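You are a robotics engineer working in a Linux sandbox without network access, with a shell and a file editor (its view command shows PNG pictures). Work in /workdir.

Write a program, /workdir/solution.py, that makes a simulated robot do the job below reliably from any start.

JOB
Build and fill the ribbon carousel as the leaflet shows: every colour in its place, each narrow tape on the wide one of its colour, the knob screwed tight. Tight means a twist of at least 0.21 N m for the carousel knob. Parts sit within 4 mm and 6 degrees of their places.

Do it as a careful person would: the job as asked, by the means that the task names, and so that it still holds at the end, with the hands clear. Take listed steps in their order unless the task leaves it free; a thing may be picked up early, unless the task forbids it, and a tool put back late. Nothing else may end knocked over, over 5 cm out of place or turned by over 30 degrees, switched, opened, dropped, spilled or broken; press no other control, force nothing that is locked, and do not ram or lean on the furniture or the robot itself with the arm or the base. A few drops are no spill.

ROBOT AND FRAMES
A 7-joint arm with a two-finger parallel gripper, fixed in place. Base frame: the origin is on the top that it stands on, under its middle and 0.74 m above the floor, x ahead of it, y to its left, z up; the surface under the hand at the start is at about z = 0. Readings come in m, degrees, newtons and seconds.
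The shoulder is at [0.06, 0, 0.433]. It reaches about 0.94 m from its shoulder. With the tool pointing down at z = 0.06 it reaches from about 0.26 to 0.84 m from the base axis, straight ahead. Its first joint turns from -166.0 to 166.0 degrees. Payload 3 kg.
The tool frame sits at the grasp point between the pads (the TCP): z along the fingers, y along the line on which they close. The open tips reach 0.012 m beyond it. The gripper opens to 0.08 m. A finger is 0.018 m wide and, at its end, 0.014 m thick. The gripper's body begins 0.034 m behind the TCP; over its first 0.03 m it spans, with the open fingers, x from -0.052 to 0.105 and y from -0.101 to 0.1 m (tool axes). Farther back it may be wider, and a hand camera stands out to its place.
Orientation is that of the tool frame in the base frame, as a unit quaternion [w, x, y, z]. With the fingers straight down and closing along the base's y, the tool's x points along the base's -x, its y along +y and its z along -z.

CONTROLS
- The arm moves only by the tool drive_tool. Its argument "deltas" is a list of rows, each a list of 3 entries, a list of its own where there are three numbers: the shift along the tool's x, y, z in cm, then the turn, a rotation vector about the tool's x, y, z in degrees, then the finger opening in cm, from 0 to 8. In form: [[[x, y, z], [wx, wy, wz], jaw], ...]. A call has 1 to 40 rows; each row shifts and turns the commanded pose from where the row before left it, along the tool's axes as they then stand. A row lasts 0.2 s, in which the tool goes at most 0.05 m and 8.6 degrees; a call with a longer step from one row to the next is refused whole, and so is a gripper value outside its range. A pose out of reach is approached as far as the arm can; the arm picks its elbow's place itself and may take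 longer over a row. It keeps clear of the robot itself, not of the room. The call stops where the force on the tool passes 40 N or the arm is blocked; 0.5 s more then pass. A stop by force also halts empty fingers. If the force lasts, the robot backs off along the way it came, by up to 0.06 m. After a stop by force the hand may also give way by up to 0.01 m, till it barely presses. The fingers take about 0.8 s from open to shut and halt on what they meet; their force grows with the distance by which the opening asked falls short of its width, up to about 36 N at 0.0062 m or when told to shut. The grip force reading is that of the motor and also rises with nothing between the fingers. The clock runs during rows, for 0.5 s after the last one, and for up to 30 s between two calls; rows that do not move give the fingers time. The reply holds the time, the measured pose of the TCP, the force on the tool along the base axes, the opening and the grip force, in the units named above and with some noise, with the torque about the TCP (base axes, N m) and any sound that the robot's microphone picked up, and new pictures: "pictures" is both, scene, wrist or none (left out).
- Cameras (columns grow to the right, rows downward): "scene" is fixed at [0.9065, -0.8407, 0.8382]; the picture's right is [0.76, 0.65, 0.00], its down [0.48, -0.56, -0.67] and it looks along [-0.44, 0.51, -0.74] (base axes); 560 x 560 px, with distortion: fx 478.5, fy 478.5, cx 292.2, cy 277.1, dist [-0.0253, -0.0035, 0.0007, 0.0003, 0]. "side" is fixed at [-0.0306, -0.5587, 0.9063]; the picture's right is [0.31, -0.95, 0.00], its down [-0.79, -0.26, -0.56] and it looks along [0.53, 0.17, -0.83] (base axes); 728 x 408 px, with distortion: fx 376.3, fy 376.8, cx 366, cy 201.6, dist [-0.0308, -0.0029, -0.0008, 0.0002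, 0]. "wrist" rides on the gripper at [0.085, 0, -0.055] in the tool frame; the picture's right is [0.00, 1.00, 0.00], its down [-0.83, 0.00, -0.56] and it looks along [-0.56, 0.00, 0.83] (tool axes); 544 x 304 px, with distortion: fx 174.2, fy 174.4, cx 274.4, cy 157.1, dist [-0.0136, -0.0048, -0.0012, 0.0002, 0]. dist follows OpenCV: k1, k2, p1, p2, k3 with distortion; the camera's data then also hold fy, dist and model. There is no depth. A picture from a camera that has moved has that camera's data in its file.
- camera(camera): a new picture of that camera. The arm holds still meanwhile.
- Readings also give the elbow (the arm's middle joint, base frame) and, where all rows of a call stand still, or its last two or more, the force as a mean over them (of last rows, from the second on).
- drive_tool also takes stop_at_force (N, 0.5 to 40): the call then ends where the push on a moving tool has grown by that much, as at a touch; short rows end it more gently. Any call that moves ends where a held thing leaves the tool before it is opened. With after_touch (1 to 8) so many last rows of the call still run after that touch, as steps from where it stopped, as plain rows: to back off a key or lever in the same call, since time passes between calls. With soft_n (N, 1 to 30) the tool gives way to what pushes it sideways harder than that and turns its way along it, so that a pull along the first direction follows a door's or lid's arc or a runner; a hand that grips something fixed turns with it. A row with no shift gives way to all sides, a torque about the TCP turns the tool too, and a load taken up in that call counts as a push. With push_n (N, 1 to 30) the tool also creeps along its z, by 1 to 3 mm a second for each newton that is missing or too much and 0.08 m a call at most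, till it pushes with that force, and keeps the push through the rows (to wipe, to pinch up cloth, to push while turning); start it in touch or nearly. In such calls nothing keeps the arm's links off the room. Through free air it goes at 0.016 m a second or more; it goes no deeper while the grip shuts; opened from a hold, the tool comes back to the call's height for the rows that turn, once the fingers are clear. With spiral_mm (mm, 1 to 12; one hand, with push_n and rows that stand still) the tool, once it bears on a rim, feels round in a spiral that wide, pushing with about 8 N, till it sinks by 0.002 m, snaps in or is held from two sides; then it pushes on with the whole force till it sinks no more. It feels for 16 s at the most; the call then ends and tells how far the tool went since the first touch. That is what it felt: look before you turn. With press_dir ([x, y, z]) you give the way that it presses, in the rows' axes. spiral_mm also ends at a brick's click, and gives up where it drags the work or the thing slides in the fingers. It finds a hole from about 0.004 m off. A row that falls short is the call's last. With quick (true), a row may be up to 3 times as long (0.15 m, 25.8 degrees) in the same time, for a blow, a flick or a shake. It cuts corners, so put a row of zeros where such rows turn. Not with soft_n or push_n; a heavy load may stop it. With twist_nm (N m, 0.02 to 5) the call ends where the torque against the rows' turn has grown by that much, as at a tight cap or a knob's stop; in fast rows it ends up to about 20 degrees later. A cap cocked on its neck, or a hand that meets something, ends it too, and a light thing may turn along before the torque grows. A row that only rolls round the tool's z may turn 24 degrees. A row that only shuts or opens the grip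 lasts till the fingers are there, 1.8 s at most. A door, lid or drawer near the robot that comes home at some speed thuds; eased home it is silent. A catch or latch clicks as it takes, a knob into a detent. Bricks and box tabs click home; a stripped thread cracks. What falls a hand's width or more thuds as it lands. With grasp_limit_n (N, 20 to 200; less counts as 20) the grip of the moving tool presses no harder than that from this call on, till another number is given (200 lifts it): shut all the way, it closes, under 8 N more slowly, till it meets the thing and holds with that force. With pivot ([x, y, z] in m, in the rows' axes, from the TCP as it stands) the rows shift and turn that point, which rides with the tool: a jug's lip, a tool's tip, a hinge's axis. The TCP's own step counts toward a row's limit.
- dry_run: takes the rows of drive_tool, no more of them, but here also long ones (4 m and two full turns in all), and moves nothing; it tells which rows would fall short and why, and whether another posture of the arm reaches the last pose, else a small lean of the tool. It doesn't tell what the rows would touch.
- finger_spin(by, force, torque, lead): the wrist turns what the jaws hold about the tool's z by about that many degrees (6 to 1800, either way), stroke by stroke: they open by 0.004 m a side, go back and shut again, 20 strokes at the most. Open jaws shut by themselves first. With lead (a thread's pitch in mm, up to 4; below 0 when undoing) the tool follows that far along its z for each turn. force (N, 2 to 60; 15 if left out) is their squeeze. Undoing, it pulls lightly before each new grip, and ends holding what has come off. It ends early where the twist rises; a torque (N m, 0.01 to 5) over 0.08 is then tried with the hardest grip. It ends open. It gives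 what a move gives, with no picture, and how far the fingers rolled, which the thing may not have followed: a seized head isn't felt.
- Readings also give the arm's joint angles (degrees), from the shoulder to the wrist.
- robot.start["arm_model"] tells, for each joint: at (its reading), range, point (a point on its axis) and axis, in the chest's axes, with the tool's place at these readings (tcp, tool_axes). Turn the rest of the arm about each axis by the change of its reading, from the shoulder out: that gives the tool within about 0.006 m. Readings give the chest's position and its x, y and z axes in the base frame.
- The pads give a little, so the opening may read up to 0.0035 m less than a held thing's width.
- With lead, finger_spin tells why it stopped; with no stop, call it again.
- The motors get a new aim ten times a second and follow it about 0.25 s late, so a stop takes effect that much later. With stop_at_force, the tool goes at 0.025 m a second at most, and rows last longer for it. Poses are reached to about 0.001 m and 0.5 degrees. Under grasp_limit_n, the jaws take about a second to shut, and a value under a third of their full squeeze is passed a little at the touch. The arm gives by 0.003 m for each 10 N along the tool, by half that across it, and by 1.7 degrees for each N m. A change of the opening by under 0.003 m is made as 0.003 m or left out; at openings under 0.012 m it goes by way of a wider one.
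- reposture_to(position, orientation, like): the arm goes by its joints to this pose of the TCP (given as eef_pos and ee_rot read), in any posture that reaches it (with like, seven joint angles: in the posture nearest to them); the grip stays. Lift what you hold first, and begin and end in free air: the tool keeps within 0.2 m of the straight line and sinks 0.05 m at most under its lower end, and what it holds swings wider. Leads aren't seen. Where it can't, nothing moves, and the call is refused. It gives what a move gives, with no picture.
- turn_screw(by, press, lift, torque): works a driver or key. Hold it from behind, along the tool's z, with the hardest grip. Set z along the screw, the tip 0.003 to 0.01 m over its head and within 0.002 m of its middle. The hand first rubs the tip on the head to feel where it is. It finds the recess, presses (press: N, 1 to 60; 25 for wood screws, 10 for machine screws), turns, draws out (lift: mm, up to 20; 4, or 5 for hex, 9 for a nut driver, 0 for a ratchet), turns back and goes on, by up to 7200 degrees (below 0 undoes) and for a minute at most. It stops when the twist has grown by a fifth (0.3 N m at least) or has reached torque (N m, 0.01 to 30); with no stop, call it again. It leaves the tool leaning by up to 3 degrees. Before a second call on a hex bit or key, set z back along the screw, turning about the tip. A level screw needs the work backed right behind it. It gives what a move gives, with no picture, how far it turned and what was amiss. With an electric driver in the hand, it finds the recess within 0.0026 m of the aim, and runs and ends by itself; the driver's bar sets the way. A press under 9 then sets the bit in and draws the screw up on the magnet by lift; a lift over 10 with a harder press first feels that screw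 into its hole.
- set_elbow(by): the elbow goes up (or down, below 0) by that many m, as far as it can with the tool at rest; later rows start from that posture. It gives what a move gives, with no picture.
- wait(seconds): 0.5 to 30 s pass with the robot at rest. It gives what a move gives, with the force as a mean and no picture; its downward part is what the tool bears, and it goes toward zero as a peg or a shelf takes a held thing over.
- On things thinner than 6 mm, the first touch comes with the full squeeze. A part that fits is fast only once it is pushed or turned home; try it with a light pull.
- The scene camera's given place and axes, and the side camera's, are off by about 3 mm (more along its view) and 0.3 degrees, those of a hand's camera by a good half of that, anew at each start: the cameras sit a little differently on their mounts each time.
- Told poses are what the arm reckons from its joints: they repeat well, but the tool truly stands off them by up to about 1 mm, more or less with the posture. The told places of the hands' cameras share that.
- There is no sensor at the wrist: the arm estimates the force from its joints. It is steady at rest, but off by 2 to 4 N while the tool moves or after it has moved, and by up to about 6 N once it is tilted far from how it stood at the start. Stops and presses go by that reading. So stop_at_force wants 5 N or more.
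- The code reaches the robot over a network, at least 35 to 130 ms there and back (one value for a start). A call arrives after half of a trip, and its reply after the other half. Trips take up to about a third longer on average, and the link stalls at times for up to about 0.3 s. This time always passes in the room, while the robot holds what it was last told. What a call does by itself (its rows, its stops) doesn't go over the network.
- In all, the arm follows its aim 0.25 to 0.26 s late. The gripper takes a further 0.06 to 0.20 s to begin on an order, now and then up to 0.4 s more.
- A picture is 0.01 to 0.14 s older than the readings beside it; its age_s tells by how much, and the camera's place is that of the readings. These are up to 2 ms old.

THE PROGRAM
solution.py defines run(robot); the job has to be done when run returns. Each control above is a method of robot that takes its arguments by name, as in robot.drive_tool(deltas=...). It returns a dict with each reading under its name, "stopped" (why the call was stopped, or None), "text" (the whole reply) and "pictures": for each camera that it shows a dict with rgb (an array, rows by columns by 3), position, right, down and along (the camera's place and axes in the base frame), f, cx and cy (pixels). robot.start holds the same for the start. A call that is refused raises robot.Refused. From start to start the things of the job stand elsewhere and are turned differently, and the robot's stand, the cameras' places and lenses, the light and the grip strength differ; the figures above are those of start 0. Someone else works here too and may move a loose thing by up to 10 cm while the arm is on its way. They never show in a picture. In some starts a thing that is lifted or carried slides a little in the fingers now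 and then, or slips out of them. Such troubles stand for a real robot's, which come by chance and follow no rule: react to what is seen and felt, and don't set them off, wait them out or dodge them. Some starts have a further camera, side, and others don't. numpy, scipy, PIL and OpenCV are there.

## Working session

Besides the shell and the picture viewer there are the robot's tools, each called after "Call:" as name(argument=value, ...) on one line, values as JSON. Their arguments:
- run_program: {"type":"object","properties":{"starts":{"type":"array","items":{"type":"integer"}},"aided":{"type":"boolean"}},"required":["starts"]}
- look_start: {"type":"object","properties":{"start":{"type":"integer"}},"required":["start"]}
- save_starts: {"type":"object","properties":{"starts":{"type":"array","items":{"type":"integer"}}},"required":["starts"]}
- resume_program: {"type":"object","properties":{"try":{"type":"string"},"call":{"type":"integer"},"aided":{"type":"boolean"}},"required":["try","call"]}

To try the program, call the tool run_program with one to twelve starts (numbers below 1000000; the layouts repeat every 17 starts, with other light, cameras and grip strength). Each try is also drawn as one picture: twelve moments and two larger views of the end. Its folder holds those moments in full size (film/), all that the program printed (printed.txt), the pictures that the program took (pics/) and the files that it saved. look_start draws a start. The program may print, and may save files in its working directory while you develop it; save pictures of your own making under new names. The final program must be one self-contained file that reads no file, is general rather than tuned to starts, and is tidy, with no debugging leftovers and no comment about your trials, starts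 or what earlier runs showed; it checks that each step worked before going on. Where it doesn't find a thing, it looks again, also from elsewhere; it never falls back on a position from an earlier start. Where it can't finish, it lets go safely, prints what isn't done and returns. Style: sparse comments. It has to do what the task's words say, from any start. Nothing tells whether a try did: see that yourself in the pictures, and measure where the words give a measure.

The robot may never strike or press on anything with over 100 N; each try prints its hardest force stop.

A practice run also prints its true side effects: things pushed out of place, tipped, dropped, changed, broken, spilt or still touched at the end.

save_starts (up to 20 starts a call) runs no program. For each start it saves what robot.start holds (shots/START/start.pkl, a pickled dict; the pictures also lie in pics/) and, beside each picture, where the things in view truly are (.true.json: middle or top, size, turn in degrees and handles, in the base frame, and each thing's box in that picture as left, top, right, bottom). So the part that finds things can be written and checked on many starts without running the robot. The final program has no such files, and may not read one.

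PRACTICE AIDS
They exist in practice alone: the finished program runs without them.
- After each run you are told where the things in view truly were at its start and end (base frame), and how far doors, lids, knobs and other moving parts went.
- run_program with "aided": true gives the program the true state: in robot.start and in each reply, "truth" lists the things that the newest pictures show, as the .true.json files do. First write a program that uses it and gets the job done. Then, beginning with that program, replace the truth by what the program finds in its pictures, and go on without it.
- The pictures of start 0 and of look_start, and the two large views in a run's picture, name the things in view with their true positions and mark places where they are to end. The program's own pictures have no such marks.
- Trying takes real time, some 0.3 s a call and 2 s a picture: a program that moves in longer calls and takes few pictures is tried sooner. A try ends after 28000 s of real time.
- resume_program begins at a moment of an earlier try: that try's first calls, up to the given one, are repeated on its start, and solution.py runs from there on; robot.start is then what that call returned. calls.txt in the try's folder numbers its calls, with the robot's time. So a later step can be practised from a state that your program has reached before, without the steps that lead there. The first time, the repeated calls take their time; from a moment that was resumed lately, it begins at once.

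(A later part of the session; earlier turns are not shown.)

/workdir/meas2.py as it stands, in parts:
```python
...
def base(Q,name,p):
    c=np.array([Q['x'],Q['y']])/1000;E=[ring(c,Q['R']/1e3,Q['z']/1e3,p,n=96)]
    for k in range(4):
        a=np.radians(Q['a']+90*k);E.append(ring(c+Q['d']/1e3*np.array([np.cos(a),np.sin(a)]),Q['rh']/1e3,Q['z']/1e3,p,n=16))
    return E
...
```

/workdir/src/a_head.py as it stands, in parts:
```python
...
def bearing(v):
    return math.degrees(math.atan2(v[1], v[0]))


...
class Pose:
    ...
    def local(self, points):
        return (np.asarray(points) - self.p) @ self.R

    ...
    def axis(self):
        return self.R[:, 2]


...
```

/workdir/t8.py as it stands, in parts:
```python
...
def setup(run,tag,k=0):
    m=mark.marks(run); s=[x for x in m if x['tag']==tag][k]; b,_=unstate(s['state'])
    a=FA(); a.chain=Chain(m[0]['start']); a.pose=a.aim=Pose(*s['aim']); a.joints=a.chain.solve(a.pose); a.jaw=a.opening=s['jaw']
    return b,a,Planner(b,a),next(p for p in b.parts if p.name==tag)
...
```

```bash
cd /workdir && cat src/d_arm.py src/e_plan.py
```

```text
# ---------------------------------------------------------------- the arm

DOWN = np.diag([-1.0, 1.0, -1.0])
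SKEW = np.array([np.cross(np.eye(3), axis) for axis in np.eye(3)])


def tool_down(place, heading):
    """The tool pointing straight down, its camera toward the heading."""
    return Pose(place, turn(Z * (heading + 180)) @ DOWN)


class Chain:
    """The arm's joints, from the model that the robot gives of itself. Angles are in degrees."""

    def __init__(self, start):
        model = start["arm_model"]
        chest = Pose(start["chest position"], np.array(start["chest axes"]).T)
        u, _, v = np.linalg.svd(np.array(model["tool_axes"]).T)
        self.tool = chest @ Pose(model["tcp"], u @ v)
        self.at = np.array(model["at"], float)
        self.low, self.high = np.array(model["range"], float).T
        self.points, self.axes = chest(model["point"]), unit(np.array(model["axis"]) @ chest.R.T)
        self.skew = np.tensordot(self.axes, SKEW, 1)
        self.shoulder = self.points[0]

    def forward(self, joints):
        """The tool's pose, and a point and the direction of each joint's axis."""
        a = np.radians(joints - self.at)[:, None, None]
        turns = np.eye(3) + np.sin(a) * self.skew + (1 - np.cos(a)) * (self.skew @ self.skew)
        R, p, points, axes = np.eye(3), np.zeros(3), [], []
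        for point, axis, spin in zip(self.points, self.axes, turns):
            points.append(R @ point + p)
            axes.append(R @ axis)
            R = R @ spin
            p = points[-1] - R @ point
        return Pose(p, R) @ self.tool, np.array(points), np.array(axes)

    def strain(self, joints):
        """How awkward a posture is: near a limit, stretched out, or with the elbow to one side."""
        room = np.minimum(joints - self.low, self.high - joints)
        return float(np.sum(ramp(room, 20, 0) ** 2) + ramp(joints[3], 55, 30) ** 2
                     + (joints[2] / 60) ** 2 + (joints[4] / 120) ** 2)

    def solve(self, pose, seed=None):
        """Joint angles for a pose of the tool, or None."""
        out = pose.p - 0.2 * pose.axis - self.shoulder
        if np.linalg.norm(out) > 0.9:
            return None
        if seed is None:
            stretch = ramp(np.hypot(*out[:2]), 0.25, 0.8)
            roll = (bearing(out) - bearing(-pose.R[:, 0]) - self.low[6] + 16) % 360 + self.low[6] - 16
            seed = np.array([bearing(out), 10 + 55 * stretch, 0, 155 - 85 * stretch, 0, 15 + 30 * stretch, roll])
        low, high = self.low + (5, 5, 5, 28, 5, 5, 10), self.high - (5, 5, 5, 2, 5, 5, 10)
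        joints = np.clip(seed, low, high)
        for _ in range(25):
            tool, points, axes = self.forward(joints)
            error = np.r_[pose.p - tool.p, 0.2 * np.radians(rotvec(pose.R @ tool.R.T))]
            if np.linalg.norm(error) < 0.2 * MM:
                return joints
            J = np.radians(np.c_[np.cross(axes, tool.p - points), 0.2 * axes].T)
            ease = np.array([1, 1, 0.1, 1, 0.3, 1, 1])
            for _ in range(2):
                step = ease * (J.T @ np.linalg.solve((J * ease) @ J.T + 1e-9 * np.eye(6), error))
                ease = np.where((joints + step < low) & (joints <= low) | (joints + step > high) & (joints >= high),
                                1e-6, ease)
            joints = np.clip(joints + step * min(1, 25 / np.abs(step).max()), low, high)
        return None


class Arm:
    """Drives the robot and keeps track of the pose that it was last told."""

    def __init__(self, robot):
        self.robot, self.chain = robot, Chain(robot.start)
        self.note(robot.start)
        self.aim, self.jaw = self.pose, self.opening
        self.lens = self.pose.inverse() @ View(robot.start["pictures"]["wrist"]).told
        self.mount, self.gain = Pose(), np.ones(3)

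    def note(self, reply):
        self.pose = Pose(reply["eef_pos"], Rotation.from_quat(np.roll(reply["ee_rot"], -1)).as_matrix())
        self.joints, self.opening = np.array(reply["joint angles"], float), reply["opening"]
        return reply

    def at(self, pose, shift=4 * MM, spin=3):
        return alike(self.pose, pose, shift, spin)

    def drive(self, rows, **options):
        return self.note(self.robot.drive_tool(deltas=[[[*map(float, shift * 100)], [*map(float, spin)], self.jaw * 100]
                                                       for shift, spin in rows], **options))

    def move(self, *goals, pace=0.03, **options):
        """Straight lines through the goals; true if the last was reached."""
        rows, here = [], self.aim
        for goal in goals:
            shift, spin = goal.p - here.p, rotvec(here.R.T @ goal.R)
            count = 1 + int(max(np.linalg.norm(shift) / pace, np.linalg.norm(spin) / 8))
            rows += [(shift @ here.R @ turn(spin * i / count) / count, spin / count) for i in range(count)]
            start, here = here, goal
        reply = self.drive(rows, **options)
        if not reply["stopped"] and self.at(here, 8 * MM):
            self.aim = here.shifted((self.pose.p - here.p) * (0.25 if self.at(here, 2.5 * MM) else 1))
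            if not self.at(here, 2.5 * MM): debug("   OFF", (self.pose.p - here.p) * 1000)
            return True
        if "as much as" not in (reply["stopped"] or ""): debug("   SHORT", (self.pose.p - here.p) * 1000, reply["stopped"], self.joints.round(), reply["text"][-300:] if not reply["stopped"] else "")
        way = unit(here.p - start.p)
        on_line = Pose(start.p + way * (way @ (self.pose.p - start.p)), here.R)
        self.aim = on_line if self.at(on_line, 2.5 * MM) else self.pose
        return False

    def swing_to(self, pose, joints):
        """Goes by the joints to a pose in a given posture; true if it got there."""
        try:
            reply = self.note(self.robot.reposture_to(
                position=pose.p.tolist(), like=joints.tolist(),
                orientation=np.roll(Rotation.from_matrix(pose.R).as_quat(), 1).tolist()))
        except self.robot.Refused as refusal:
            debug("refused", refusal)
            return False
        self.aim = pose if self.at(pose) else self.pose
        return self.at(pose) and not reply["stopped"]

    def feel_in(self, force):
        """Presses down and feels round for the way in."""
        reply = self.drive([(np.zeros(3), np.zeros(3))] * 2, push_n=force, spiral_mm=3, press_dir=(-Z @ self.aim.R).tolist())
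        debug("  spiral", reply["stopped"])
        self.aim = self.pose

    def grip(self, opening, **options):
        self.jaw = float(np.clip(opening, 0, 0.08))
        reply = self.drive([(np.zeros(3), np.zeros(3))], **options)
        if not opening: debug("  force", reply["finger_force"])

    def spin(self, by, lead):
        """Turns what is between the fingers, stroke by stroke; true if it resisted."""
        reply = self.note(self.robot.finger_spin(by=by, force=15, torque=0.2, lead=lead))
        debug("  spin", reply["stopped"], reply["text"][-60:].replace("\n", " "))
        self.aim, self.jaw = self.pose, self.opening if by > 0 else 0.0
        return bool(reply["stopped"])

    def wring(self, torque):
        """Grips, turns clockwise by one stroke and opens again; true if the twist rose by the torque."""
        start, opening = self.aim, self.jaw
        self.grip(0, grasp_limit_n=25)
        reply = self.drive([(np.zeros(3), Z * 2.0)] * 12, **({"twist_nm": float(torque)} if torque else {}))
        debug("  wring", torque, reply["stopped"], reply["ft_torque"], reply["finger_force"])
        self.aim = self.pose
        self.grip(opening, grasp_limit_n=200)
        self.move(start)
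        return bool(reply["stopped"])

    def look(self):
        view = View(self.robot.camera(camera="wrist")["pictures"]["wrist"])
        view.hand = Hand(view.told @ self.lens.inverse(), self.opening)
        return view.correct(self.mount, self.gain)

# ---------------------------------------------------------------- planning

# Boxes of the hand for y >= 0, in mm of the tool frame; the finger's count from its pad.
FINGER = np.array([[(-9.5, 0, -8), (9.5, 15, 12)], [(-10.5, 0, -20), (10.5, 21, -8)],
                   [(-10.5, 0, -34), (10.5, 27, -20)]]) * MM
PALM = np.array([[(-22, -1, -50), (22, 102, -34)], [(-31, -1, -110), (31, 102, -50)],
                 [(-52, -1, -110), (-20, 17, -56)], [(20, -1, -100), (70, 16, -50)],
                 [(68, -1, -80), (108, 16, -40)], [(-50, -1, -260), (50, 50, -110)]]) * MM
CORNERS = lattice((0, 1), (0, 1), (0, 1))
# Balls that fill the arm's links, in mm: along a joint's axis, along the next one's, radius.
FOREARM = np.array([(0, 80, 55), (-60, 88, 38), (-110, 80, 38), (-160, 55, 45), (-210, 10, 60), (0, 0, 55)]) * MM
WRIST = np.array([(0, -140, 50), (0, -85, 50)]) * MM
COLUMN = np.array([(-260, 0, 70), (-200, 0, 62), (-140, 0, 62), (-80, 0, 62), (0, -65, 63), (0, 0, 63), (0, 65, 63)]) * MM
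BUILT = Shape([Lathe([(88, 0), (88, 106)]), Lathe([(16, 106), (16, 160)])], 88, 160)
STAND_OFF = 0.075
BERTH = 0.02

Held = namedtuple("Held", "part pose")
Plan = namedtuple("Plan", "cost tool ready joints")


def hand_boxes(opening):
    boxes = np.concatenate([FINGER + Y * opening / 2, PALM])
    boxes[len(FINGER):, 0, 1] = -boxes[len(FINGER):, 1, 1]
    return boxes


def room(tool, opening, cloud, held=None, enough=0.03):
    """Least distance from the hand, and what it holds, to a cloud of points."""
    points = tool.local(cloud)
    points = points[(np.abs(points[:, :2]) < 0.11 + enough).all(1)]
    least = enough
    if held:
        shape = held.part.shape
        own = held.pose.local(points)
        least = shape.distance(own[np.linalg.norm(own - shape.middle, axis=1) < shape.size + enough]).min(initial=least)
    points[:, 1] = np.abs(points[:, 1])
    points = points[points[:, 2] < 0.012 + enough]
    for low, high in hand_boxes(opening):
        least = np.linalg.norm(np.maximum(np.maximum(low - points, points - high), 0), axis=1).min(initial=least)
    return least


def cheapest(options, assess):
    """The best plan among (least cost, option) pairs; `assess` gives a plan with the further cost, or None."""
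    best = None
    for cost, option in sorted(options, key=lambda item: item[0]):
        if best and cost >= best.cost - 0.05:
            break
        plan = assess(option, best.cost - cost if best else np.inf)
        if plan and (not best or cost + plan.cost < best.cost):
            best = plan._replace(cost=cost + plan.cost)
    return best


class Planner:
    """Chooses grasps, places and ways that keep the hand and the arm off everything on the bench."""

    def __init__(self, bench, arm):
        self.bench, self.arm, self.chain = bench, arm, arm.chain
        self.shunned = []

    def headroom(self, tool, opening):
        boxes = hand_boxes(opening)
        corners = (boxes[:, None, 0] + CORNERS * (boxes[:, None, 1] - boxes[:, None, 0])).reshape(-1, 3)
        corners = tool(np.vstack([corners, corners * (1, -1, 1)]))
        return (corners[:, 2] - MAT_TOP * (self.bench.overhang(corners) < 0.004)).min()

    def arm_room(self, joints):
        """Least distance from the forearm and the wrist to the leaflet, the carousel, the kit and the robot's column."""
        _, points, axes = self.chain.forward(joints)
        balls = np.vstack([points[5] + FOREARM[:, :2] @ axes[4:6], points[6] + WRIST[:, :2] @ axes[5:7]])
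        column = points[0] + COLUMN[:, :2] @ axes[:2]
        gaps = [LEAFLET.distance(self.bench.leaflet.local(balls)) - 0.01, BUILT.distance(self.bench.base.local(balls)),
                balls[:, 2] - 0.06, (np.linalg.norm(balls[:, None] - column, axis=2) - COLUMN[:, 2]).min(1)]
        return (np.min(gaps, axis=0) - np.r_[FOREARM[:, 2], WRIST[:, 2]]).min()

    def postures(self, tool, ready):
        """Plan for working at `tool`, coming from `ready`; None if the arm can't do both in one posture."""
        there = self.chain.solve(tool)
        joints = None if there is None else self.chain.solve(ready, there)
        if joints is None or np.abs(joints - there).max() > 50:
            return None
        free = min(map(self.arm_room, (there, joints)))
        if free < 0.014:
            return None
        failures = sum(alike(ready, pose, 0.035, 25) for pose in self.shunned)
        cost = np.abs(joints - self.arm.joints).max() / 500 + 2 * ramp(free, 0.04, 0.014) + 5 * failures
        return Plan(cost + max(map(self.chain.strain, (there, joints))), tool, ready, joints)

    def holds(self, part):
        """Ways to take a part by its sides, as (cost, tool pose)."""
        shape, pose = part.shape, part.pose
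        lying = abs(pose.axis[2]) < 0.6
        for end in (1, -1) if part.reversible else (1,):
            axis = end * pose.axis
            if axis[2] < -0.6 or (axis[2] < -0.3 and part.reversible):
                continue
            height = min(part.grip, 0.6 * shape.height) if lying and shape is not KNOB else part.grip
            centre = pose(shape.middle) + axis * (height - shape.height / 2)
            level = unit(np.cross(Z, axis)) if axis[2] < 0.995 else unit(np.cross(axis, X))
            for spin in (0, 180) if lying else range(0, 360, 10):
                closing = turn(axis * spin) @ level
                for lean in (-55, -45, 45, 55) if lying else (0, -10, 10, -18, 18, -25, 25, -30, 30, -35, 35, -40, 40):
                    ahead = turn(closing * lean) @ -axis
                    R = np.c_[np.cross(closing, ahead), closing, ahead]
                    for back in range(0, 19 if lying else 13 if shape is DECK else 7, 3):
                        yield abs(lean) / 15 + back / 3, Pose(centre - ahead * back * MM, R)

    def grasp(self, part, like=None):
        """The best way to take a part, with what it will cost to mount it from that hold."""
        cloud = self.bench.cloud(part, near=part.pose.p)
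        own = part.pose(part.shape.skin)
        onward = {}

        def assess(tool, budget):
            if self.headroom(tool, part.jaw) < 1.2 * MM or room(tool, part.jaw, own) < 3 * MM:
                return None
            free = min(room(tool.shifted(-tool.axis * back), part.jaw, cloud) for back in (0, 0.02, 0.045))
            cost = 5 * ramp(free, 0.013, 0.002) ** 2
            if free < 1.5 * MM or cost > budget:
                return None
            plan = self.postures(tool, tool.shifted(-tool.axis * STAND_OFF))
            if plan is None or plan.cost + cost > budget:
                return None
            held = in_hand(part, tool)
            key = tuple(np.round(np.r_[held.pose.p / 0.002, held.pose.R[:, ::2].ravel() * 12]))
            if key not in onward:
                mounting = self.berth(held, self.bench.seat(part), part.entry)
                onward[key] = min(mounting.cost, 6) if mounting else 6 if part.shape is not DOWEL else 20
            return plan._replace(cost=plan.cost + cost + onward[key])

        def change(tool):
            return 1.5 * ramp(np.linalg.norm(rotvec(tool.R @ like.R.T)), 3, 10) if like else 0.0

        return cheapest([(cost + change(tool), tool) for cost, tool in self.holds(part)], assess)

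    def berth(self, held, target, entry, like=None):
        """The best way to bring the held part down onto a target pose."""
        part = held.part
        mounting = np.allclose(target.p, self.bench.seat(part).p, atol=0.005)
        if mounting and part.shape is KNOB and angle(held.pose.axis, -Z) > 4:
            return None
        cloud = self.bench.cloud(part, near=target.p)
        drop = fall(held) * mounting

        def assess(tool, budget):
            free = room(tool.shifted(Z * drop), part.width + 0.008, cloud) + 0.006 * (drop > 0)
            cost = 4 * ramp(free, 0.012, 0.002) ** 2
            if free < 2 * MM or cost > budget or self.headroom(tool, part.width) < 0.5 * MM:
                return None
            plan = self.postures(tool, tool.shifted(Z * (entry + BERTH)))
            return plan and plan._replace(cost=plan.cost + cost)

        options = []
        for heading in range(0, 360, 90 if part.shape is DECK and mounting else 10):
            tool = Pose(target.p, target.R @ turn(Z * heading)) @ held.pose.inverse()
            outward = unit(tool.R[:2, 0]) @ unit((target.p - self.bench.base.p)[:2]) if part.seat[:2].any() else 1.0
            change = 1.5 * ramp(np.linalg.norm(rotvec(tool.R @ like.R.T)), 6, 12) if like else 0.0
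            options.append((0.3 * (1 - outward) + change, tool))
        return cheapest(options, assess)

    def parking(self, held):
        """A plan to stand the held part on a free spot of the mat."""
        shape = held.part.shape
        cloud = self.bench.cloud(held.part)
        cloud = cloud[cloud[:, 2] < 0.15]
        options = []
        for place in self.bench.mat(lattice(span(0.35, 0.025), np.arange(-0.2, 0.09, 0.02), [0.0])):
            free = np.linalg.norm(cloud[:, :2] - place[:2], axis=1).min() - shape.radius
            reach = np.linalg.norm((place - self.chain.shoulder)[:2])
            if free > 0.012 and self.bench.overhang(place) < -shape.radius - 0.005:
                options.append((3 * ramp(free, 0.05, 0.012) + 20 * max(abs(reach - 0.52) - 0.14, 0)
                                + 2 * np.linalg.norm(place - self.arm.pose.p), Pose(place, self.bench.mat.R)))
        return cheapest(sorted(options, key=lambda item: item[0])[:25],
                        lambda target, _: self.berth(held, target, 0.05))

    def vantage(self, place, heading):
        """A free pose with the tool pointing down, as near to the one asked as the arm can manage."""
        cloud = self.bench.cloud()
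        inward = unit((self.chain.shoulder - place) * (1, 1, 0))

        def assess(tool, _):
            return self.postures(tool, tool) if room(tool, self.arm.jaw, cloud) > 0.024 else None

        return cheapest([(abs(spin) / 25 + abs(pull) / 0.05 + up / 0.04,
                          tool_down(place + inward * pull + Z * up, heading + spin))
                         for spin in (0, -20, 20, -45, 45, -90, 90) for pull in (0, 0.04, -0.04, 0.09, -0.09, 0.16, 0.25)
                         for up in (0, 0.04, 0.1)], assess)

    def route(self, goal, held=None):
        """Postures to pass through on the way to the goal posture, or None."""
        cloud = self.bench.cloud(held and held.part)
        opening = max(self.arm.jaw, self.arm.opening)

        def free(joints):
            tool = self.chain.forward(joints)[0]
            low = min(self.headroom(tool, opening), (tool @ held.pose)(held.part.shape.skin)[:, 2].min() if held else 1)
            return min(room(tool, opening, cloud, held), self.arm_room(joints), low / 3)

        def passable(i, j):
            a, b = (self.chain.forward(nodes[k])[0].p for k in (i, j))
            length = np.linalg.norm(a - b) + 0.11 * np.radians(np.abs(nodes[i] - nodes[j]).max())
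            shares = np.linspace(0, 1, 3 + int(length / 0.015))[1:-1]
            for share in sorted(shares, key=lambda s: abs(s - 0.5) % 0.25):
                need = min(0.018, spare[i] - 0.003 + 0.1 * share * length, spare[j] - 0.003 + 0.1 * (1 - share) * length)
                if free(nodes[i] + share * (nodes[j] - nodes[i])) < need:
                    return False
            return True

        nodes = [self.arm.joints, goal]
        spare = list(map(free, nodes))
        if passable(0, 1):
            return [goal]
        for seed in (nodes[0], goal, (nodes[0] + goal) / 2):
            tool = self.chain.forward(seed)[0]
            out = unit((tool.p - self.chain.shoulder) * (1, 1, 0))
            for up, pull in lattice((0.025, 0.06, 0.11, 0.18, 0.27), (0, -0.08, 0.08, 0.2)):
                joints = self.chain.solve(tool.shifted(Z * up + out * pull), seed)
                if joints is not None and np.abs(joints - seed).max() < 70 and free(joints) > 0.02:
                    nodes.append(joints)
                    spare.append(0.021)
        places = np.array([self.chain.forward(joints)[0].p for joints in nodes])
        costs = (0.7 + np.abs(np.array(nodes)[:, None] - nodes).max(2) / 40 + 6 * places[:, 2]
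                 + 3 * np.linalg.norm(places[:, None] - places, axis=2))
        costs[0, 1], checked = np.inf, set()
        while True:
            before = dijkstra(costs, indices=0, return_predecessors=True)[1]
            if before[1] < 0:
                return None
            way = [1]
            while way[0]:
                way.insert(0, before[way[0]])
            for leg in zip(way, way[1:]):
                if leg not in checked and not passable(*leg):
                    costs[leg] = np.inf
                    break
                checked.add(leg)
            else:
                return [nodes[i] for i in way[1:]]


def in_hand(part, tool):
    """How a part sits once the pads have centred and squared it."""
    pose = tool.inverse() @ part.pose
    middle, axis = pose(part.shape.middle) * (1, 0, 1), unit(pose.axis * (1, 0, 1))
    R = swing(pose.axis, axis) @ pose.R
    if part.shape is not DECK:
        axis = -axis if part.reversible and axis[2] > 0 else axis
        R = np.c_[np.cross(Y, axis), Y, axis]
    return Held(part, Pose(middle - R @ part.shape.middle, R))


def fall(held):
    """How far over its seat a part has to be let go, lest the pin that it goes on meets the palm."""
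    return max(0.0, (held.pose(Z * held.part.entry)[2] + 0.029) / held.pose.axis[2])
```

```bash
cd /workdir && cat src/f_job.py
```

```text
# ---------------------------------------------------------------- the job

THREAD = 0.0085
PITCH = 1.25
TIGHT = 0.21


class Job:
    def __init__(self, robot):
        self.robot, self.arm, self.bench = robot, Arm(robot), Bench()
        self.planner = Planner(self.bench, self.arm)
        self.held = None

    def travel(self, plan):
        """Goes to where a plan begins. A way that fails is retraced, and its goal shunned from then on."""
        arm = self.arm
        if plan is None:
            raise Trouble("no pose of the arm serves")
        route = self.planner.route(plan.joints, self.held) or []
        poses = [arm.chain.forward(joints)[0] for joints in route[:-1]] + [plan.ready]
        debug("route", len(route), np.array([p.p for p in poses]).round(3).tolist(), plan.joints.round())
        for pose, joints in zip(poses, route):
            before = arm.pose, arm.joints
            arrived = arm.swing_to(pose, joints)
            self.check_hold()
            if not arrived:
                arm.swing_to(*before)
                break
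        if not (route and arm.at(plan.ready)):
            self.planner.shunned.append(plan.ready)
            raise Trouble("the arm did not get through")

    def check_hold(self):
        if self.held and self.arm.opening < self.held.part.width - 0.005:
            raise Trouble(f"the {self.held.part.name} left the fingers")

    def view_from(self, place, heading):
        for _ in range(3):
            try:
                self.travel(self.planner.vantage(place, heading))
                break
            except Trouble:
                self.arm.move(self.arm.aim.shifted(Z * 0.03), stop_at_force=10)
        return self.arm.look()

    def find_kit(self):
        """Finds the base, the mat and the leaflet, swinging the arm out of the way if it hides them."""
        arm, pictures = self.arm, self.robot.start["pictures"]
        azimuth = bearing(arm.pose.p - arm.chain.shoulder)
        for heading in (azimuth, 0, -55, 55, None):
            for view in map(View, pictures.values()):
                if self.bench.find_base(view):
                    self.bench.find_leaflet([view])
                    return
            if heading is not None:
                arm.move(arm.aim.shifted(Z * (0.45 - arm.aim.p[2])))
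                pose = tool_down(turn(Z * heading) @ (0.45, 0, 0.45), heading + 180)
                arm.swing_to(pose, arm.chain.solve(pose))
                pictures = {name: self.robot.camera(camera=name)["pictures"][name] for name in pictures}
        raise Trouble("the carousel's base is not to be seen")

    def calibrate(self):
        """Looks at the base from three sides, which tells its place and how the wrist camera sits."""
        arm, bench = self.arm, self.bench
        azimuth = bearing(bench.base.p - arm.chain.shoulder)
        rough, views = bench.base, []
        for side in (110, -150, -30):
            views.append(self.view_from(bench.base.p + Z * 0.19, azimuth + side))
            found = scan(BASE, None, [bench.base], views[-1:], 0.045, 0.003)
            bench.base = level(fit(BASE, found[0][1], views[-1:], UPRIGHT))
        arm.mount, bench.base = calibrate(BASE, bench.base, views)
        arm.gain = bench.white_balance([view.correct(arm.mount, arm.gain) for view in views])
        views = [view.correct(arm.mount, arm.gain) for view in views]
        bench.mat, bench.leaflet = (pose.shifted((bench.base.p - rough.p) * (1, 1, 0)) for pose in (bench.mat, bench.leaflet))
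        debug("calibrated", arm.mount.p * 1000, rotvec(arm.mount.R), bench.base.p, (bench.base.p - rough.p) * 1000,
              [round(rate(BASE, None, bench.base, [v]), 2) for v in views], arm.gain)
        return views

    def survey(self, close=False):
        """Pictures of the whole mat; the close ones look from its other side."""
        mat = self.bench.mat
        if close:
            return [self.view_from(mat((x, y, 0.16)), bearing(mat.R[:, 1]))
                    for y, way in ((-0.17, 1), (0.0, -1)) for x in way * span(0.37, 0.18)]
        return [self.view_from(mat((x, -0.13, 0.22)), bearing(-mat.R[:, 1])) for x in (-0.24, 0, 0.24)]

    def look_around(self, place):
        """Pictures of a place from two sides."""
        azimuth = bearing(place - self.arm.chain.shoulder)
        return [self.view_from(np.r_[place[:2], 0.17], azimuth + side) for side in (180, 90)]

    def search(self, part, views):
        """Looks for a part that isn't where it was: in the views at hand, around its last place, then everywhere."""
        bench = self.bench
        if part.last is not None and not part.racked:
            if views:
                bench.share_out([part], views, FAIR, part.last)
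            if part.pose is None:
                views = self.look_around(part.last)
                keep_survey(views, self)
                bench.share_out([part], views, FAIR, part.last, toppled=True)
        for close in (False, True):
            if part.pose is None:
                views = self.survey(close)
                keep_survey(views, self)
                if part.racked:
                    bench.find_rack(views)
                else:
                    bench.share_out([part], views, FAINT if close else CLEAR, toppled=True)
        if part.pose is None:
            raise Trouble(f"the {part.name} is not to be seen")

    def pick(self, part):
        """Takes a part and lifts it clear. It is looked at from two heights, lest it has been moved."""
        arm, bench = self.arm, self.bench
        plan, views = None, []
        for _ in range(10):
            if part.pose is None:
                self.search(part, views)
                views = []
            plan = self.planner.grasp(part, plan and plan.tool)
            if plan is None:
                raise Trouble(f"no way to take the {part.name}")
            debug(" grasp", part.name, plan.cost, plan.tool.axis.round(2), bearing(plan.tool.R[:, 0]))
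            if abs(arm.jaw - part.jaw) > MM:
                arm.grip(part.jaw)
            if not views or not arm.at(plan.ready, 0.012, 15):
                self.travel(plan)
                views = [arm.look()]
                keep(part, "far", views[-1], self)
                bench.refit(part, views)
                if part.pose:
                    bench.review(part, views)
                    bench.tell_twins(part, views)
                else:
                    bench.blanks.append((part.shape, part.last))
                continue
            before = part.pose(part.shape.middle)
            self.approach(plan, plan.tool.shifted(-plan.tool.axis * 0.03))
            views = [arm.look()]
            keep(part, "near", views[-1], self)
            bench.refit(part, views, 0.006)
            if part.pose and np.linalg.norm(part.pose(part.shape.middle) - before) < 0.004:
                tool = plan.tool.shifted(part.pose(part.shape.middle) - before)
                self.approach(plan, tool.shifted(-tool.axis * 0.022), tool)
                return self.close_on(part, tool)
            arm.move(plan.ready)
            views = [arm.look()]
            if part.pose:
                bench.refit(part, views)
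        raise Trouble(f"the {part.name} does not keep still")

    def go(self, *goals, **options):
        arrived = self.arm.move(*goals, **options)
        self.check_hold()
        if not arrived:
            raise Trouble("the hand was held up")

    def approach(self, plan, *goals):
        if not self.arm.move(*goals, stop_at_force=8):
            self.planner.shunned.append(plan.ready)
            raise Trouble("the hand was held up")

    def close_on(self, part, tool):
        arm = self.arm
        self.held = in_hand(part, arm.pose)
        arm.grip(0)
        debug("  closed", arm.opening, part.width, self.held.pose.p * 1000)
        if abs(arm.opening - part.width + 0.001) > 0.004:
            self.held = None
            self.bench.blanks.append((part.shape, part.pose(part.shape.middle)))
            raise Trouble(f"the fingers did not close on the {part.name}")
        cloud = self.bench.cloud(part)
        pin = cloud[np.linalg.norm((cloud - part.pose.p)[:, :2], axis=1) < part.shape.radius + 0.004, 2]
        rise = 0.012 + max(pin.max(initial=0) - part.pose.p[2], 0)
        part.pose, part.racked = None, False
        self.go(tool.shifted(Z * rise), tool.shifted(Z * rise - tool.axis * max(STAND_OFF - rise, 0.002)))
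        mishap(self, part)

    def sight_held(self, view):
        """Measures how the held part sits in the fingers; it may have slid or swung between them."""
        part, tool = self.held.part, view.hand.pose
        shape, before = part.shape, tool @ self.held.pose
        slack = Slack((1, 0.2, 0.4), (0.1, 1, 1 if shape is DECK else 0.01), tool.R)

        def tried(pose):
            pose = fit(shape, pose, [view], slack, reaches=(5, 3, 2, 1.5, 1.5))
            return rate(shape, None, pose, [view]) or 0.0, pose

        found = [tried(before)]
        if found[0][0] < GOOD:
            guesses = []
            for x, z, pitch in lattice((-0.005, 0, 0.005), np.arange(-0.004, 0.021, 0.003), (-20, -10, 0, 10, 20)):
                pose = tool @ Pose((x, 0, z), turn(Y * pitch)) @ self.held.pose
                shifts = lattice(span(0.003, 0.001), [0.0], [0.0]) @ tool.R.T
                scores = view.match(shape, None, pose, shifts, blur=1.0)[0]
                guesses.append((scores.max(), pose.shifted(shifts[scores.argmax()])))
            found += [tried(pose) for _, pose in sorted(guesses, key=lambda item: -item[0])[:4]]
        score, pose = best(found)
        debug("  held", score, (pose(shape.middle) - before(shape.middle)) @ tool.R * 1000, rotvec(pose.R @ before.R.T) @ tool.R)
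        if score > FAINT:
            self.held = Held(part, tool.inverse() @ pose)

    def sight_carousel(self, view):
        """Finds the carousel again, near its last place or farther off; true if it was seen."""
        bench = self.bench
        others = [(self.held.part.shape, view.hand.pose @ self.held.pose)] if self.held else []
        shape = bench.carousel()

        def tried(pose):
            pose = level(fit(shape, pose, [view], Slack((2, 2, 0.01), (0.01, 0.01, 0.5)), others))
            return rate(shape, None, pose, [view], others) or 0.0, pose

        score, pose = tried(bench.base)
        if score < FAIR:
            guesses = [Pose(bench.base.p + shift, turn(Z * spin) @ bench.base.R)
                       for shift in lattice(span(0.11, 0.035), span(0.11, 0.035), [0.0]) for spin in (-24, -12, 0, 12, 24)]
            found = scan(shape, None, guesses, [view], 0.018, 0.002, others)[:4]
            found = [tried(tried(guess)[1]) for _, guess in found]
            score, pose = best([(score, pose)] + [item for item in found if item[0] > max(FAIR, score + 0.1)])
        debug("  base", score, (pose.p - bench.base.p) * 1000, rotvec(pose.R @ bench.base.R.T)[2])
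        if score > FAINT:
            bench.base = pose
        return score > FAINT

    def hover(self, part):
        """Brings the held part over its seat; gives the pose of the tool that seats it, or None if none does."""
        arm, bench = self.arm, self.bench
        plan = None
        for _ in range(5):
            first = plan is None
            plan = self.planner.berth(self.held, bench.seat(part), part.entry, plan and plan.tool)
            if plan is None:
                return None
            if not first and arm.at(plan.ready, 0.008, 6):
                return plan.tool
            debug(" berth", plan.cost, bearing(plan.tool.R[:, 0]))
            self.travel(plan)
            view = arm.look()
            keep(part, "over", view, self)
            self.sight_held(view)
            if part.shape is not DECK and not self.sight_carousel(view):
                raise Trouble("the carousel is not to be seen")
        raise Trouble(f"the {part.name} does not keep still in the fingers")

    def lower(self, part, tool):
        """Lowers the held part, feeling for the way on wherever it bears early; true if it is on its pin or in its hole."""
        arm = self.arm
        rest = THREAD if part.shape is KNOB else fall(self.held)
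        self.go(tool.shifted(Z * (part.entry + 0.006)))
        arm.move(tool.shifted(Z * (rest - 0.003)), pace=0.003, stop_at_force=7)
        for _ in range(3):
            self.check_hold()
            gap = arm.pose.p[2] - tool.p[2]
            debug("  gap", (arm.pose.p - tool.p) * 1000, rest * 1000)
            if gap < rest + 0.004:
                return True
            arm.feel_in(8)
            if arm.pose.p[2] - tool.p[2] > gap - 0.002:
                break
        self.check_hold()
        debug("  gap", (arm.pose.p - tool.p) * 1000, rest * 1000)
        return arm.pose.p[2] - tool.p[2] < part.entry - 0.005

    def let_go(self, opening):
        self.held = None
        self.arm.grip(opening)
        self.go(self.arm.aim.shifted(Z * 0.05))

    def mount(self, part):
        """Puts the held part in its place, or on the mat if it can't go there from this hold."""
        for _ in range(3):
            tool = self.hover(part)
            if tool is None:
                break
            if self.lower(part, tool):
                if part.shape is KNOB:
                    self.screw(part, tool)
                self.let_go(part.width + 0.008)
                return self.inspect(part)
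            self.go(self.arm.aim.shifted(Z * 0.015))
        self.park()

    def inspect(self, part):
        """Sees whether a part that was let go sits on its seat."""
        bench, view = self.bench, self.arm.look()
        keep(part, "after", view, self)
        self.sight_carousel(view)
        seat = bench.seat(part)
        score, pose = bench.on_pin(part, view)
        debug("  after", score, (pose.p - seat.p) * 1000, angle(pose.axis, Z))
        part.mounted = score > FAINT and np.linalg.norm(pose.p - seat.p) < 0.0035
        part.pose, part.last = pose if score > FAINT and not part.mounted else None, seat.p

    def park(self):
        """Stands the held part on the mat, so that it can be taken afresh."""
        arm, part = self.arm, self.held.part
        plan = self.planner.parking(self.held)
        self.travel(plan)
        target = plan.tool @ self.held.pose
        self.sight_held(arm.look())
        tool = target @ self.held.pose.inverse()
        self.go(tool.shifted(Z * 0.012))
        arm.move(tool.shifted(-Z * 0.003), pace=0.003, stop_at_force=6)
        self.check_hold()
        part.pose = target
        self.let_go(part.jaw)

    def screw(self, knob, tool):
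        """Runs the knob down its thread and tightens it; `tool` holds it when it is down."""
        arm, bench = self.arm, self.bench
        self.held, turning = None, 720
        for _ in range(10):
            resisted = arm.spin(turning, math.copysign(PITCH, turning))
            if turning < 0:
                turning = 720
                continue
            arm.grip(knob.jaw)
            view = arm.look()
            keep(knob, "spun", view, self)
            score, pose = bench.on_pin(knob, view)
            height = (pose.p - bench.seat(knob).p)[2]
            debug("  spun", resisted, score, height * 1000, arm.pose.p - tool.p)
            if score < FAINT:
                raise Trouble("the knob has not taken its thread")
            self.go(Pose((*arm.pose.p[:2], tool.p[2] + height), arm.pose.R))
            if resisted and height < 0.003:
                break
            turning = -540 if resisted else 720
        else:
            raise Trouble("the knob does not run down its thread")
        # The arm recoils from a twist stop, so the last stroke has none: there the limited grip slips instead.
        knob.tight = any(arm.wring(torque) for torque in TIGHT * np.array([1.3, 1.15, 1.05, 1.05]))
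        debug("  tight", knob.tight)
        arm.wring(None)

    def recover(self, part):
        """Backs off after a mishap. A part that is still held stays so; else the scene is looked at anew."""
        arm = self.arm
        if self.held and arm.opening > part.width - 0.005:
            arm.move(arm.aim.shifted(Z * 0.02))
            return
        if self.held:
            part.last = (arm.pose @ self.held.pose)(part.shape.middle)
        self.held = None
        arm.grip(max(arm.opening + 0.004, part.jaw))
        arm.move(arm.aim.shifted(-arm.aim.axis * 0.05))
        if part.pose:
            self.bench.refit(part, [arm.look()])

    def fit_part(self, part):
        """Mounts a part, beginning anew after each mishap."""
        for _ in range(7):
            try:
                if not self.held:
                    checkpoint(self, part.name)
                    self.pick(part)
                self.mount(part)
            except Trouble as trouble:
                print(f"{part.name}: {trouble}; trying again")
                debug("TROUBLE", trouble, self.arm.pose.p, self.arm.opening)
                self.recover(part)
            if part.mounted:
                return
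        raise Trouble(f"the {part.name} could not be mounted")

    def build(self):
        if not resume(self):
            self.find_kit()
            views = self.calibrate() + self.survey()
            keep_survey(views, self)
            self.bench.take_stock(views)
        for part in self.bench.parts:
            if not part.mounted:
                self.fit_part(part)

    def withdraw(self):
        """Sets down what is still held and lifts the hand clear."""
        arm = self.arm
        if self.held:
            try:
                self.park()
            except Trouble:
                arm.move(arm.aim.shifted(-Z * arm.aim.p[2]), stop_at_force=6)
                arm.grip(arm.opening + 0.01)
        arm.move(arm.aim.shifted(Z * 0.06))


def run(robot):
    job = Job(robot := Counted(robot))
    try:
        job.build()
    except Trouble as trouble:
        print(f"Stopped: {trouble}.")
    checkpoint(job, "end")
    job.withdraw()
    undone = [part.name for part in job.bench.parts if not (part.mounted and part.tight)]
    print(f"Not done: {', '.join(undone)}." if undone else "The carousel is built and its knob is tight.")
```

```bash
cd /workdir && cat src/z_debug.py t8.py mark.py vis.py
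```

```text
LOG = []


def debug(*a):
    def short(x):
        if isinstance(x, np.ndarray):
            return np.round(x, 4 if np.abs(x).max() < 0.95 and x.size == 3 and x[2] > 0.005 and abs(x[0]) > 0.1 else 2).tolist()
        return round(float(x), 3) if isinstance(x, (float, np.floating)) else x
    with open("log.txt", "a") as f:
        print(*map(short, a), file=f)


def _slim(view):
    return dict(rgb=np.uint8(view.rgb), told=(view.told.p, view.told.R), camera=(view.camera.p, view.camera.R), f=view.f,
                centre=view.centre, dist=view.dist, gain=view.gain,
                hand=view.hand and (view.hand.pose.p, view.hand.pose.R, view.hand.opening))


def _state(job):
    t = lambda p: p and (p.p, p.R)
    b = job.bench
    return dict(base=t(b.base), mat=t(b.mat), leaflet=t(b.leaflet), rack=t(b.rack),
                parts=[(t(p.pose), p.mounted, p.racked) for p in b.parts],
                held=job.held and (b.parts.index(job.held.part), t(job.held.pose)))


def keep(part, what, view, job):
    import pickle
    LOG.append(0)
    with open("shots.pkl", "ab") as f:
        pickle.dump((part.name, what, [_slim(view)], _state(job)), f)


def keep_survey(views, job):
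    import pickle
    with open("shots.pkl", "ab") as f:
        pickle.dump(("all", "survey", [_slim(v) for v in views], _state(job)), f)


class Counted:
    def __init__(self, robot):
        import pickle, os
        self.robot, self.start, self.Refused, self.calls, self.time = robot, dict(robot.start), robot.Refused, 0, 0.0
        self.saved = None
        if robot.start.get("time", 1) > 0.5:
            self.saved = pickle.load(open("/workdir/resume.pkl", "rb"))
            self.calls = self.saved["calls"]
            self.start = {**self.saved["start"], **{k: v for k, v in robot.start.items() if k != "pictures"}}
            self.first = self.saved["start"]
        else:
            self.first = {k: v for k, v in self.start.items()}

    def __getattr__(self, name):
        def call(**k):
            self.calls += 1
            reply = getattr(self.robot, name)(**k)
            self.time = reply.get("time", self.time)
            return reply
        return call


def checkpoint(job, tag):
    import pickle
    a, t = job.arm, lambda p: (p.p, p.R)
    debug(f"== {tag} call {job.robot.calls} t {job.robot.time}")
    with open("marks.pkl", "ab") as f:
        pickle.dump(dict(tag=tag, calls=job.robot.calls, state=_state(job), mount=t(a.mount), gain=a.gain, aim=t(a.aim), jaw=a.jaw,
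                         lens=t(a.lens), last=[p.last for p in job.bench.parts], start=None if "first" in LOG else job.robot.first), f)
    LOG.append("first")


def resume(job):
    s = job.robot.saved
    if not s:
        return False
    P = lambda t: t and Pose(*t)
    a, b = job.arm, job.bench
    a.chain = Chain(s["start"])
    job.planner.chain = a.chain
    a.mount, a.gain, a.aim, a.jaw, a.lens = P(s["mount"]), s["gain"], P(s["aim"]), s["jaw"], P(s["lens"])
    job.planner.shunned = []
    b.base, b.mat, b.leaflet, b.rack = (P(s["state"][k]) for k in ("base", "mat", "leaflet", "rack"))
    for p, (po, m, r), last in zip(b.parts, s["state"]["parts"], s["last"]):
        p.pose, p.mounted, p.racked, p.last = P(po), m, r, last
    return True


DROPS = {}


def mishap(job, part):
    import zlib
    a = job.arm
    rng = np.random.default_rng(zlib.crc32((part.name + str(np.round(job.robot.first["eef_pos"], 3))).encode()))
    chance = DROPS.get(part.name.split()[0], DROPS.get(part.name.split()[-1], 0))
    if part.name in LOG or rng.random() >= chance:
        return
    LOG.append(part.name)
    way = unit((job.bench.base.p - a.aim.p) * (1, 1, 0))
    far = rng.uniform(0, 0.06)
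    tilt = 0 if part.shape in (DECK, DOWEL) or rng.random() < 0.4 else 35
    if tilt:
        a.move(Pose(a.aim.p + Z * 0.015, a.aim.R @ turn(Y * -tilt)))
    debug("DROP", part.name, far, tilt, a.aim.p)
    a.jaw = part.jaw
    a.move(a.aim.shifted(way * far + Z * 0.01), pace=0.015)
    a.grip(0)
    job.check_hold()
from vis import *
import core,mark,time,sys
core.debug=lambda *a: None
class FA: pass
def setup(run,tag,k=0):
    m=mark.marks(run); s=[x for x in m if x['tag']==tag][k]; b,_=unstate(s['state'])
    a=FA(); a.chain=Chain(m[0]['start']); a.pose=a.aim=Pose(*s['aim']); a.joints=a.chain.solve(a.pose); a.jaw=a.opening=s['jaw']
    return b,a,Planner(b,a),next(p for p in b.parts if p.name==tag)
if __name__=='__main__':
  for run,tag in (('019_start0','sleeve'),('019_start10','wide green tape')):
    b,a,pl,p=setup(run,tag)
    for i in range(3):
        t=time.time(); plan=pl.grasp(p)
        if not plan: print('none'); break
        h=in_hand(p,plan.tool); m=pl.berth(h,b.seat(p),p.entry); pk=pl.parking(h)
        print(tag,round(plan.cost,1),plan.tool.axis.round(2),round(bearing(plan.tool.R[:,0])),plan.joints.round(),round(pl.arm_room(plan.joints),3),'held',(h.pose.p*1000).round(),'mount',m and round(m.cost,1),'park',pk and round(pk.cost,1),round(time.time()-t,1))
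        pl.shunned.append(plan.ready)
# mark.py RUN TAG [k]: writes resume.pkl, prints call number
import sys,pickle,glob
def marks(run):
    f=open(glob.glob(f'/workdir/runs/{run}*/marks.pkl')[0],'rb');out=[]
    while True:
        try: out.append(pickle.load(f))
        except EOFError: return out
if __name__=='__main__':
    m=marks(sys.argv[1]); sel=[x for x in m if x['tag']==sys.argv[2]][int(sys.argv[3]) if len(sys.argv)>3 else 0]
    sel['start']=m[0]['start']; pickle.dump(sel,open('/workdir/resume.pkl','wb')); print(sel['tag'],'call',sel['calls'])
from core import *
import pickle, util
def L(n,run): return pickle.load(open(f'/workdir/runs/{run}/shot_{n}.pkl','rb'))
def V(n,run,op=.08):
    p=L(n,run); return View(p,Hand(Pose(p['tcp'],p['R']),op))
def tile(v,shape,pose,others=(),size=320,label='',gain=1.0,zoom=.65):
    _,uv,_=v.outline(shape,pose,others)
    c=v.project(pose(shape.middle));h=max(shape.size/v.pixel_size(pose(shape.middle))*2*zoom,10);k=size/2/h
    im=cv2.warpAffine(np.uint8(np.clip(v.rgb*gain,0,255)),np.array([[k,0,size/2-k*c[0]],[0,k,size/2-k*c[1]]]),(size,size),flags=cv2.INTER_CUBIC)
    for u in (uv-c)*k+size/2: cv2.circle(im,(int(round(u[0])),int(round(u[1]))),1,(0,255,0),-1)
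    cv2.putText(im,label,(2,12),0,.42,(255,255,0),1)
    return im
def sheet(ims,w=5,name='b'):
    ims=list(ims)+[ims[0]*0]*(-len(ims)%w);util.save(name,np.vstack([np.hstack(ims[i:i+w]) for i in range(0,len(ims),w)]))
def draw(v,things,col=(0,255,0),k=1):
    im=cv2.resize(np.uint8(np.clip(v.rgb*v.gain,0,255)),None,fx=k,fy=k,interpolation=cv2.INTER_CUBIC)
    for sh,po in things:
        for u in v.outline(sh,po,(),4)[1]: cv2.circle(im,(int(round((u[0]+.5)*k-.5)),int(round((u[1]+.5)*k-.5))),0,col,-1)
    return im
def unslim(d):
    R=d['told'][1]
    v=View(dict(rgb=d['rgb'],right=R[:,0],down=R[:,1],along=R[:,2],position=d['told'][0],f=d['f'][0],fy=d['f'][1],cx=d['centre'][0],cy=d['centre'][1],dist=d['dist']),d['hand'] and Hand(Pose(*d['hand'][:2]),d['hand'][2]))
    v.camera=Pose(*d['camera']);v.gain=d['gain'];return v
def unstate(s):
    b=Bench();P=lambda t:t and Pose(*t)
    b.base,b.mat,b.leaflet,b.rack=(P(s[k]) for k in ('base','mat','leaflet','rack'))
    for p,(po,m,r) in zip(b.parts,s['parts']): p.pose,p.mounted,p.racked=P(po),m,r
    return b,s['held'] and Held(b.parts[s['held'][0]],P(s['held'][1]))
def shots(run):
    import glob
    f=open(glob.glob(f'/workdir/runs/{run}*/shots.pkl')[0],'rb');out=[]
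    while True:
        try: out.append(pickle.load(f))
        except EOFError: return out
def shot(rec):
    n,w,vs,s=rec;b,h=unstate(s);return [unslim(v) for v in vs],b,h,next((p for p in b.parts if p.name==n),None)
def show(recs,w=3,k=1,name='b'):
    ims=[]
    for rec in recs:
        vs,b,h,p=shot(rec)
        for v in vs:
            th=b.things(h and h.part)+([(h.part.shape,v.hand.pose@h.pose)] if h else [])
            im=draw(v,th,k=k);cv2.putText(im,rec[0]+' '+rec[1],(3,14),0,.5,(255,255,0),1);ims.append(im)
    sheet(ims,w,name)
```

View /workdir/start0/pics/000_scene.png

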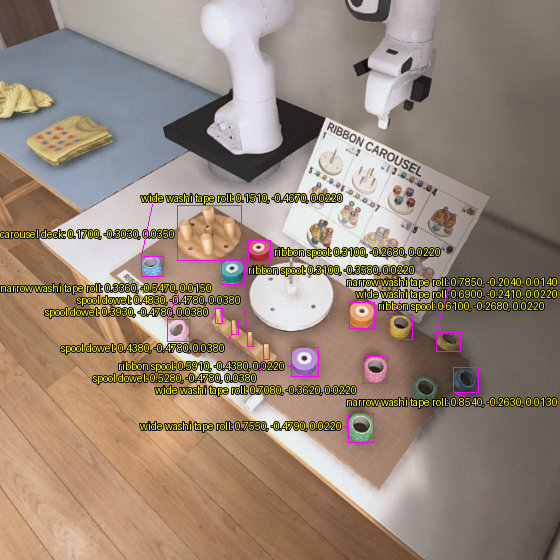

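```bash
cd /workdir && sed -n '/== sleeve/,$p' runs/019_start0/log.txt | head -80; python3 - <<'E'
from t8 import *
b,a,pl,p=setup('019_start0','sleeve')
print('base',b.base.p,bearing(b.base.R[:,0]),'mat',b.mat.p,bearing(b.mat.R[:,0]))
print('sleeve',p.pose(p.shape.middle),p.pose.axis, b.mat.local(p.pose(p.shape.middle)), p.pose.axis@b.mat.R)
print('knob',b.parts[-1].pose.p,b.mat.local(b.parts[-1].pose.p), 'rack', b.mat.local(b.rack.p))
E
```

```text
== sleeve call 301 t 474.8
 grasp sleeve 8.306 [-0.0, -0.59, -0.81] -90.117
route 2 [[0.593, -0.468, 0.175], [0.567, -0.509, 0.079]] [-21.0, 61.0, -28.0, 93.0, -37.0, 11.0, -86.0]
  spot sleeve 0.624 [0.5, -0.09, -0.03] [0.5671, -0.5784, 0.011] 89.741
 grasp sleeve 7.686 [0.0, -0.57, -0.82] -89.999
   SHORT [1.49, 17.13, 26.38] stopped in row 1: the arm was blocked; the commanded pose is now the measured one [-22.0, 63.0, -27.0, 90.0, -36.0, 11.0, -87.0] 
TROUBLE the hand was held up [0.5686, -0.5188, 0.0695] 0.036
  spot sleeve 0.595 [-0.11, -0.85, 1.24] [0.567, -0.5793, 0.0122] 94.974
== sleeve call 309 t 485.9
 grasp sleeve 7.899 [-0.01, -0.64, -0.77] -90.761
route 1 [[0.568, -0.505, 0.075]] [-16.0, 63.0, -32.0, 93.0, -41.0, 10.0, -77.0]
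  spot sleeve 0.636 [-0.5, 0.39, -0.42] [0.5665, -0.5789, 0.0118] 94.027
 grasp sleeve 7.871 [-0.01, -0.63, -0.78] -90.853
   SHORT [1.73, 27.22, 33.02] stopped in row 1: the arm was blocked; the commanded pose is now the measured one [-17.0, 64.0, -32.0, 93.0, -40.0, 10.0, -78.0] 
TROUBLE the hand was held up [0.5689, -0.5069, 0.0737] 0.036
  spot sleeve 0.612 [-0.02, -1.44, 1.68] [0.5665, -0.5803, 0.0135] 100.439
== sleeve call 316 t 492.0
 grasp sleeve 10.694 [-0.02, -0.71, -0.7] -91.218
route 1 [[0.568, -0.498, 0.071]] [-10.0, 67.0, -39.0, 94.0, -46.0, 10.0, -66.0]
route 1 [[0.568, -0.498, 0.071]] [-10.0, 67.0, -39.0, 94.0, -46.0, 10.0, -66.0]
route 1 [[0.568, -0.498, 0.071]] [-10.0, 67.0, -39.0, 94.0, -46.0, 10.0, -66.0]
TROUBLE the arm did not get through [0.5685, -0.4973, 0.106] 0.036
  spot sleeve 0.567 [4.78, -0.71, 1.09] [0.5713, -0.5811, 0.0146] 104.408
== sleeve call 326 t 502.6
 grasp sleeve 13.035 [-0.0, -0.76, -0.65] -90.175
route 1 [[0.572, -0.495, 0.066]] [-5.0, 71.0, -44.0, 93.0, -48.0, 8.0, -59.0]
route 1 [[0.572, -0.495, 0.066]] [-5.0, 71.0, -44.0, 93.0, -48.0, 8.0, -59.0]
route 1 [[0.572, -0.495, 0.066]] [-5.0, 71.0, -44.0, 93.0, -48.0, 8.0, -59.0]
TROUBLE the arm did not get through [0.5722, -0.4959, 0.108] 0.036
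  spot sleeve 0.544 [-4.57, -0.45, 0.56] [0.5667, -0.5815, 0.0151] 106.714
== sleeve call 336 t 513.3
TROUBLE no way to take the sleeve [0.5725, -0.4584, 0.1401] 0.04
  spot sleeve 0.477 [-0.35, -1.49, 0.81] [0.5663, -0.583, 0.0159] 109.668
== sleeve call 339 t 515.9
TROUBLE no way to take the sleeve [0.5729, -0.4206, 0.1726] 0.044
  spot sleeve 0.408 [-0.6, -2.04, 0.55] [0.5657, -0.585, 0.0165] 111.577
== sleeve call 342 t 518.6
TROUBLE no way to take the sleeve [0.5725, -0.382, 0.2056] 0.048
  spot sleeve 0.44 [6.1, 6.53, -5.7] [0.5718, -0.5785, 0.0108] 89.452
== end call 345 t 521.2
base [ 0.45840514 -0.32406588  0.009     ] 0.7762834975213309 mat [ 0.46333758 -0.32191502  0.009     ] 0.20109463594385343
sleeve [ 0.56664493 -0.56145002  0.01071978] [ 0.00203658  0.99984789 -0.01732164] [ 0.102466   -0.2398961   0.00171978] [ 0.00554579  0.99983459 -0.01732164]
knob [ 0.40130157 -0.554675   -0.00071211] [-0.06285256 -0.23254081 -0.00971211] rack [-0.00385807 -0.15537523  0.        ]
```

```bash
cd /workdir && for r in runs/014* runs/019*; do echo "## $r"; grep -n "TROUBLE" $r/log.txt | cut -c1-150; grep "  held" $r/log.txt | awk '{print}' | python3 -c "
import sys,re
for l in sys.stdin:
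    v=[float(x) for x in re.findall(r'-?\d+\.?\d*(?:e-?\d+)?',l)]
    if abs(v[3])>3 or abs(v[1])>3 or abs(v[5])>5: print('   slide',v)
"; done
```

```text
## runs/014_start14
## runs/014_start2
182:TROUBLE the wide yellow tape left the fingers [0.695, 0.3761, 0.1001] 0.019
255:TROUBLE the narrow yellow tape left the fingers [0.7718, 0.254, 0.1145] 0.0
311:TROUBLE the fingers did not close on the sleeve [0.5118, -0.1567, 0.0273] 0.0
320:TROUBLE the fingers did not close on the sleeve [0.5117, -0.1569, 0.027] 0.0
338:TROUBLE the fingers did not close on the sleeve [0.513, -0.1551, 0.0264] 0.0
356:TROUBLE the fingers did not close on the sleeve [0.5133, -0.1543, 0.0269] 0.0
389:TROUBLE the fingers did not close on the sleeve [0.4438, -0.2254, 0.0269] 0.0
404:TROUBLE the fingers did not close on the sleeve [0.4465, -0.2223, 0.0271] 0.0
416:TROUBLE the fingers did not close on the sleeve [0.443, -0.2253, 0.0259] 0.0
## runs/014_start5
## runs/014_start7
## runs/019_start0
281:TROUBLE the hand was held up [0.5686, -0.5188, 0.0695] 0.036
289:TROUBLE the hand was held up [0.5689, -0.5069, 0.0737] 0.036
296:TROUBLE the arm did not get through [0.5685, -0.4973, 0.106] 0.036
303:TROUBLE the arm did not get through [0.5722, -0.4959, 0.108] 0.036
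306:TROUBLE no way to take the sleeve [0.5725, -0.4584, 0.1401] 0.04
309:TROUBLE no way to take the sleeve [0.5729, -0.4206, 0.1726] 0.044
312:TROUBLE no way to take the sleeve [0.5725, -0.382, 0.2056] 0.048
## runs/019_start10
177:TROUBLE the arm did not get through [0.2398, 0.0112, 0.1105] 0.058
207:TROUBLE the arm did not get through [0.2403, 0.0114, 0.1103] 0.058
237:TROUBLE the arm did not get through [0.2403, 0.0113, 0.1103] 0.058
267:TROUBLE the arm did not get through [0.2403, 0.0113, 0.1102] 0.058
297:TROUBLE the arm did not get through [0.2403, 0.0113, 0.1101] 0.058
327:TROUBLE the arm did not get through [0.2403, 0.0113, 0.1101] 0.058
357:TROUBLE the arm did not get through [0.2402, 0.0113, 0.11] 0.058
## runs/019_start4
## runs/019_start9
```

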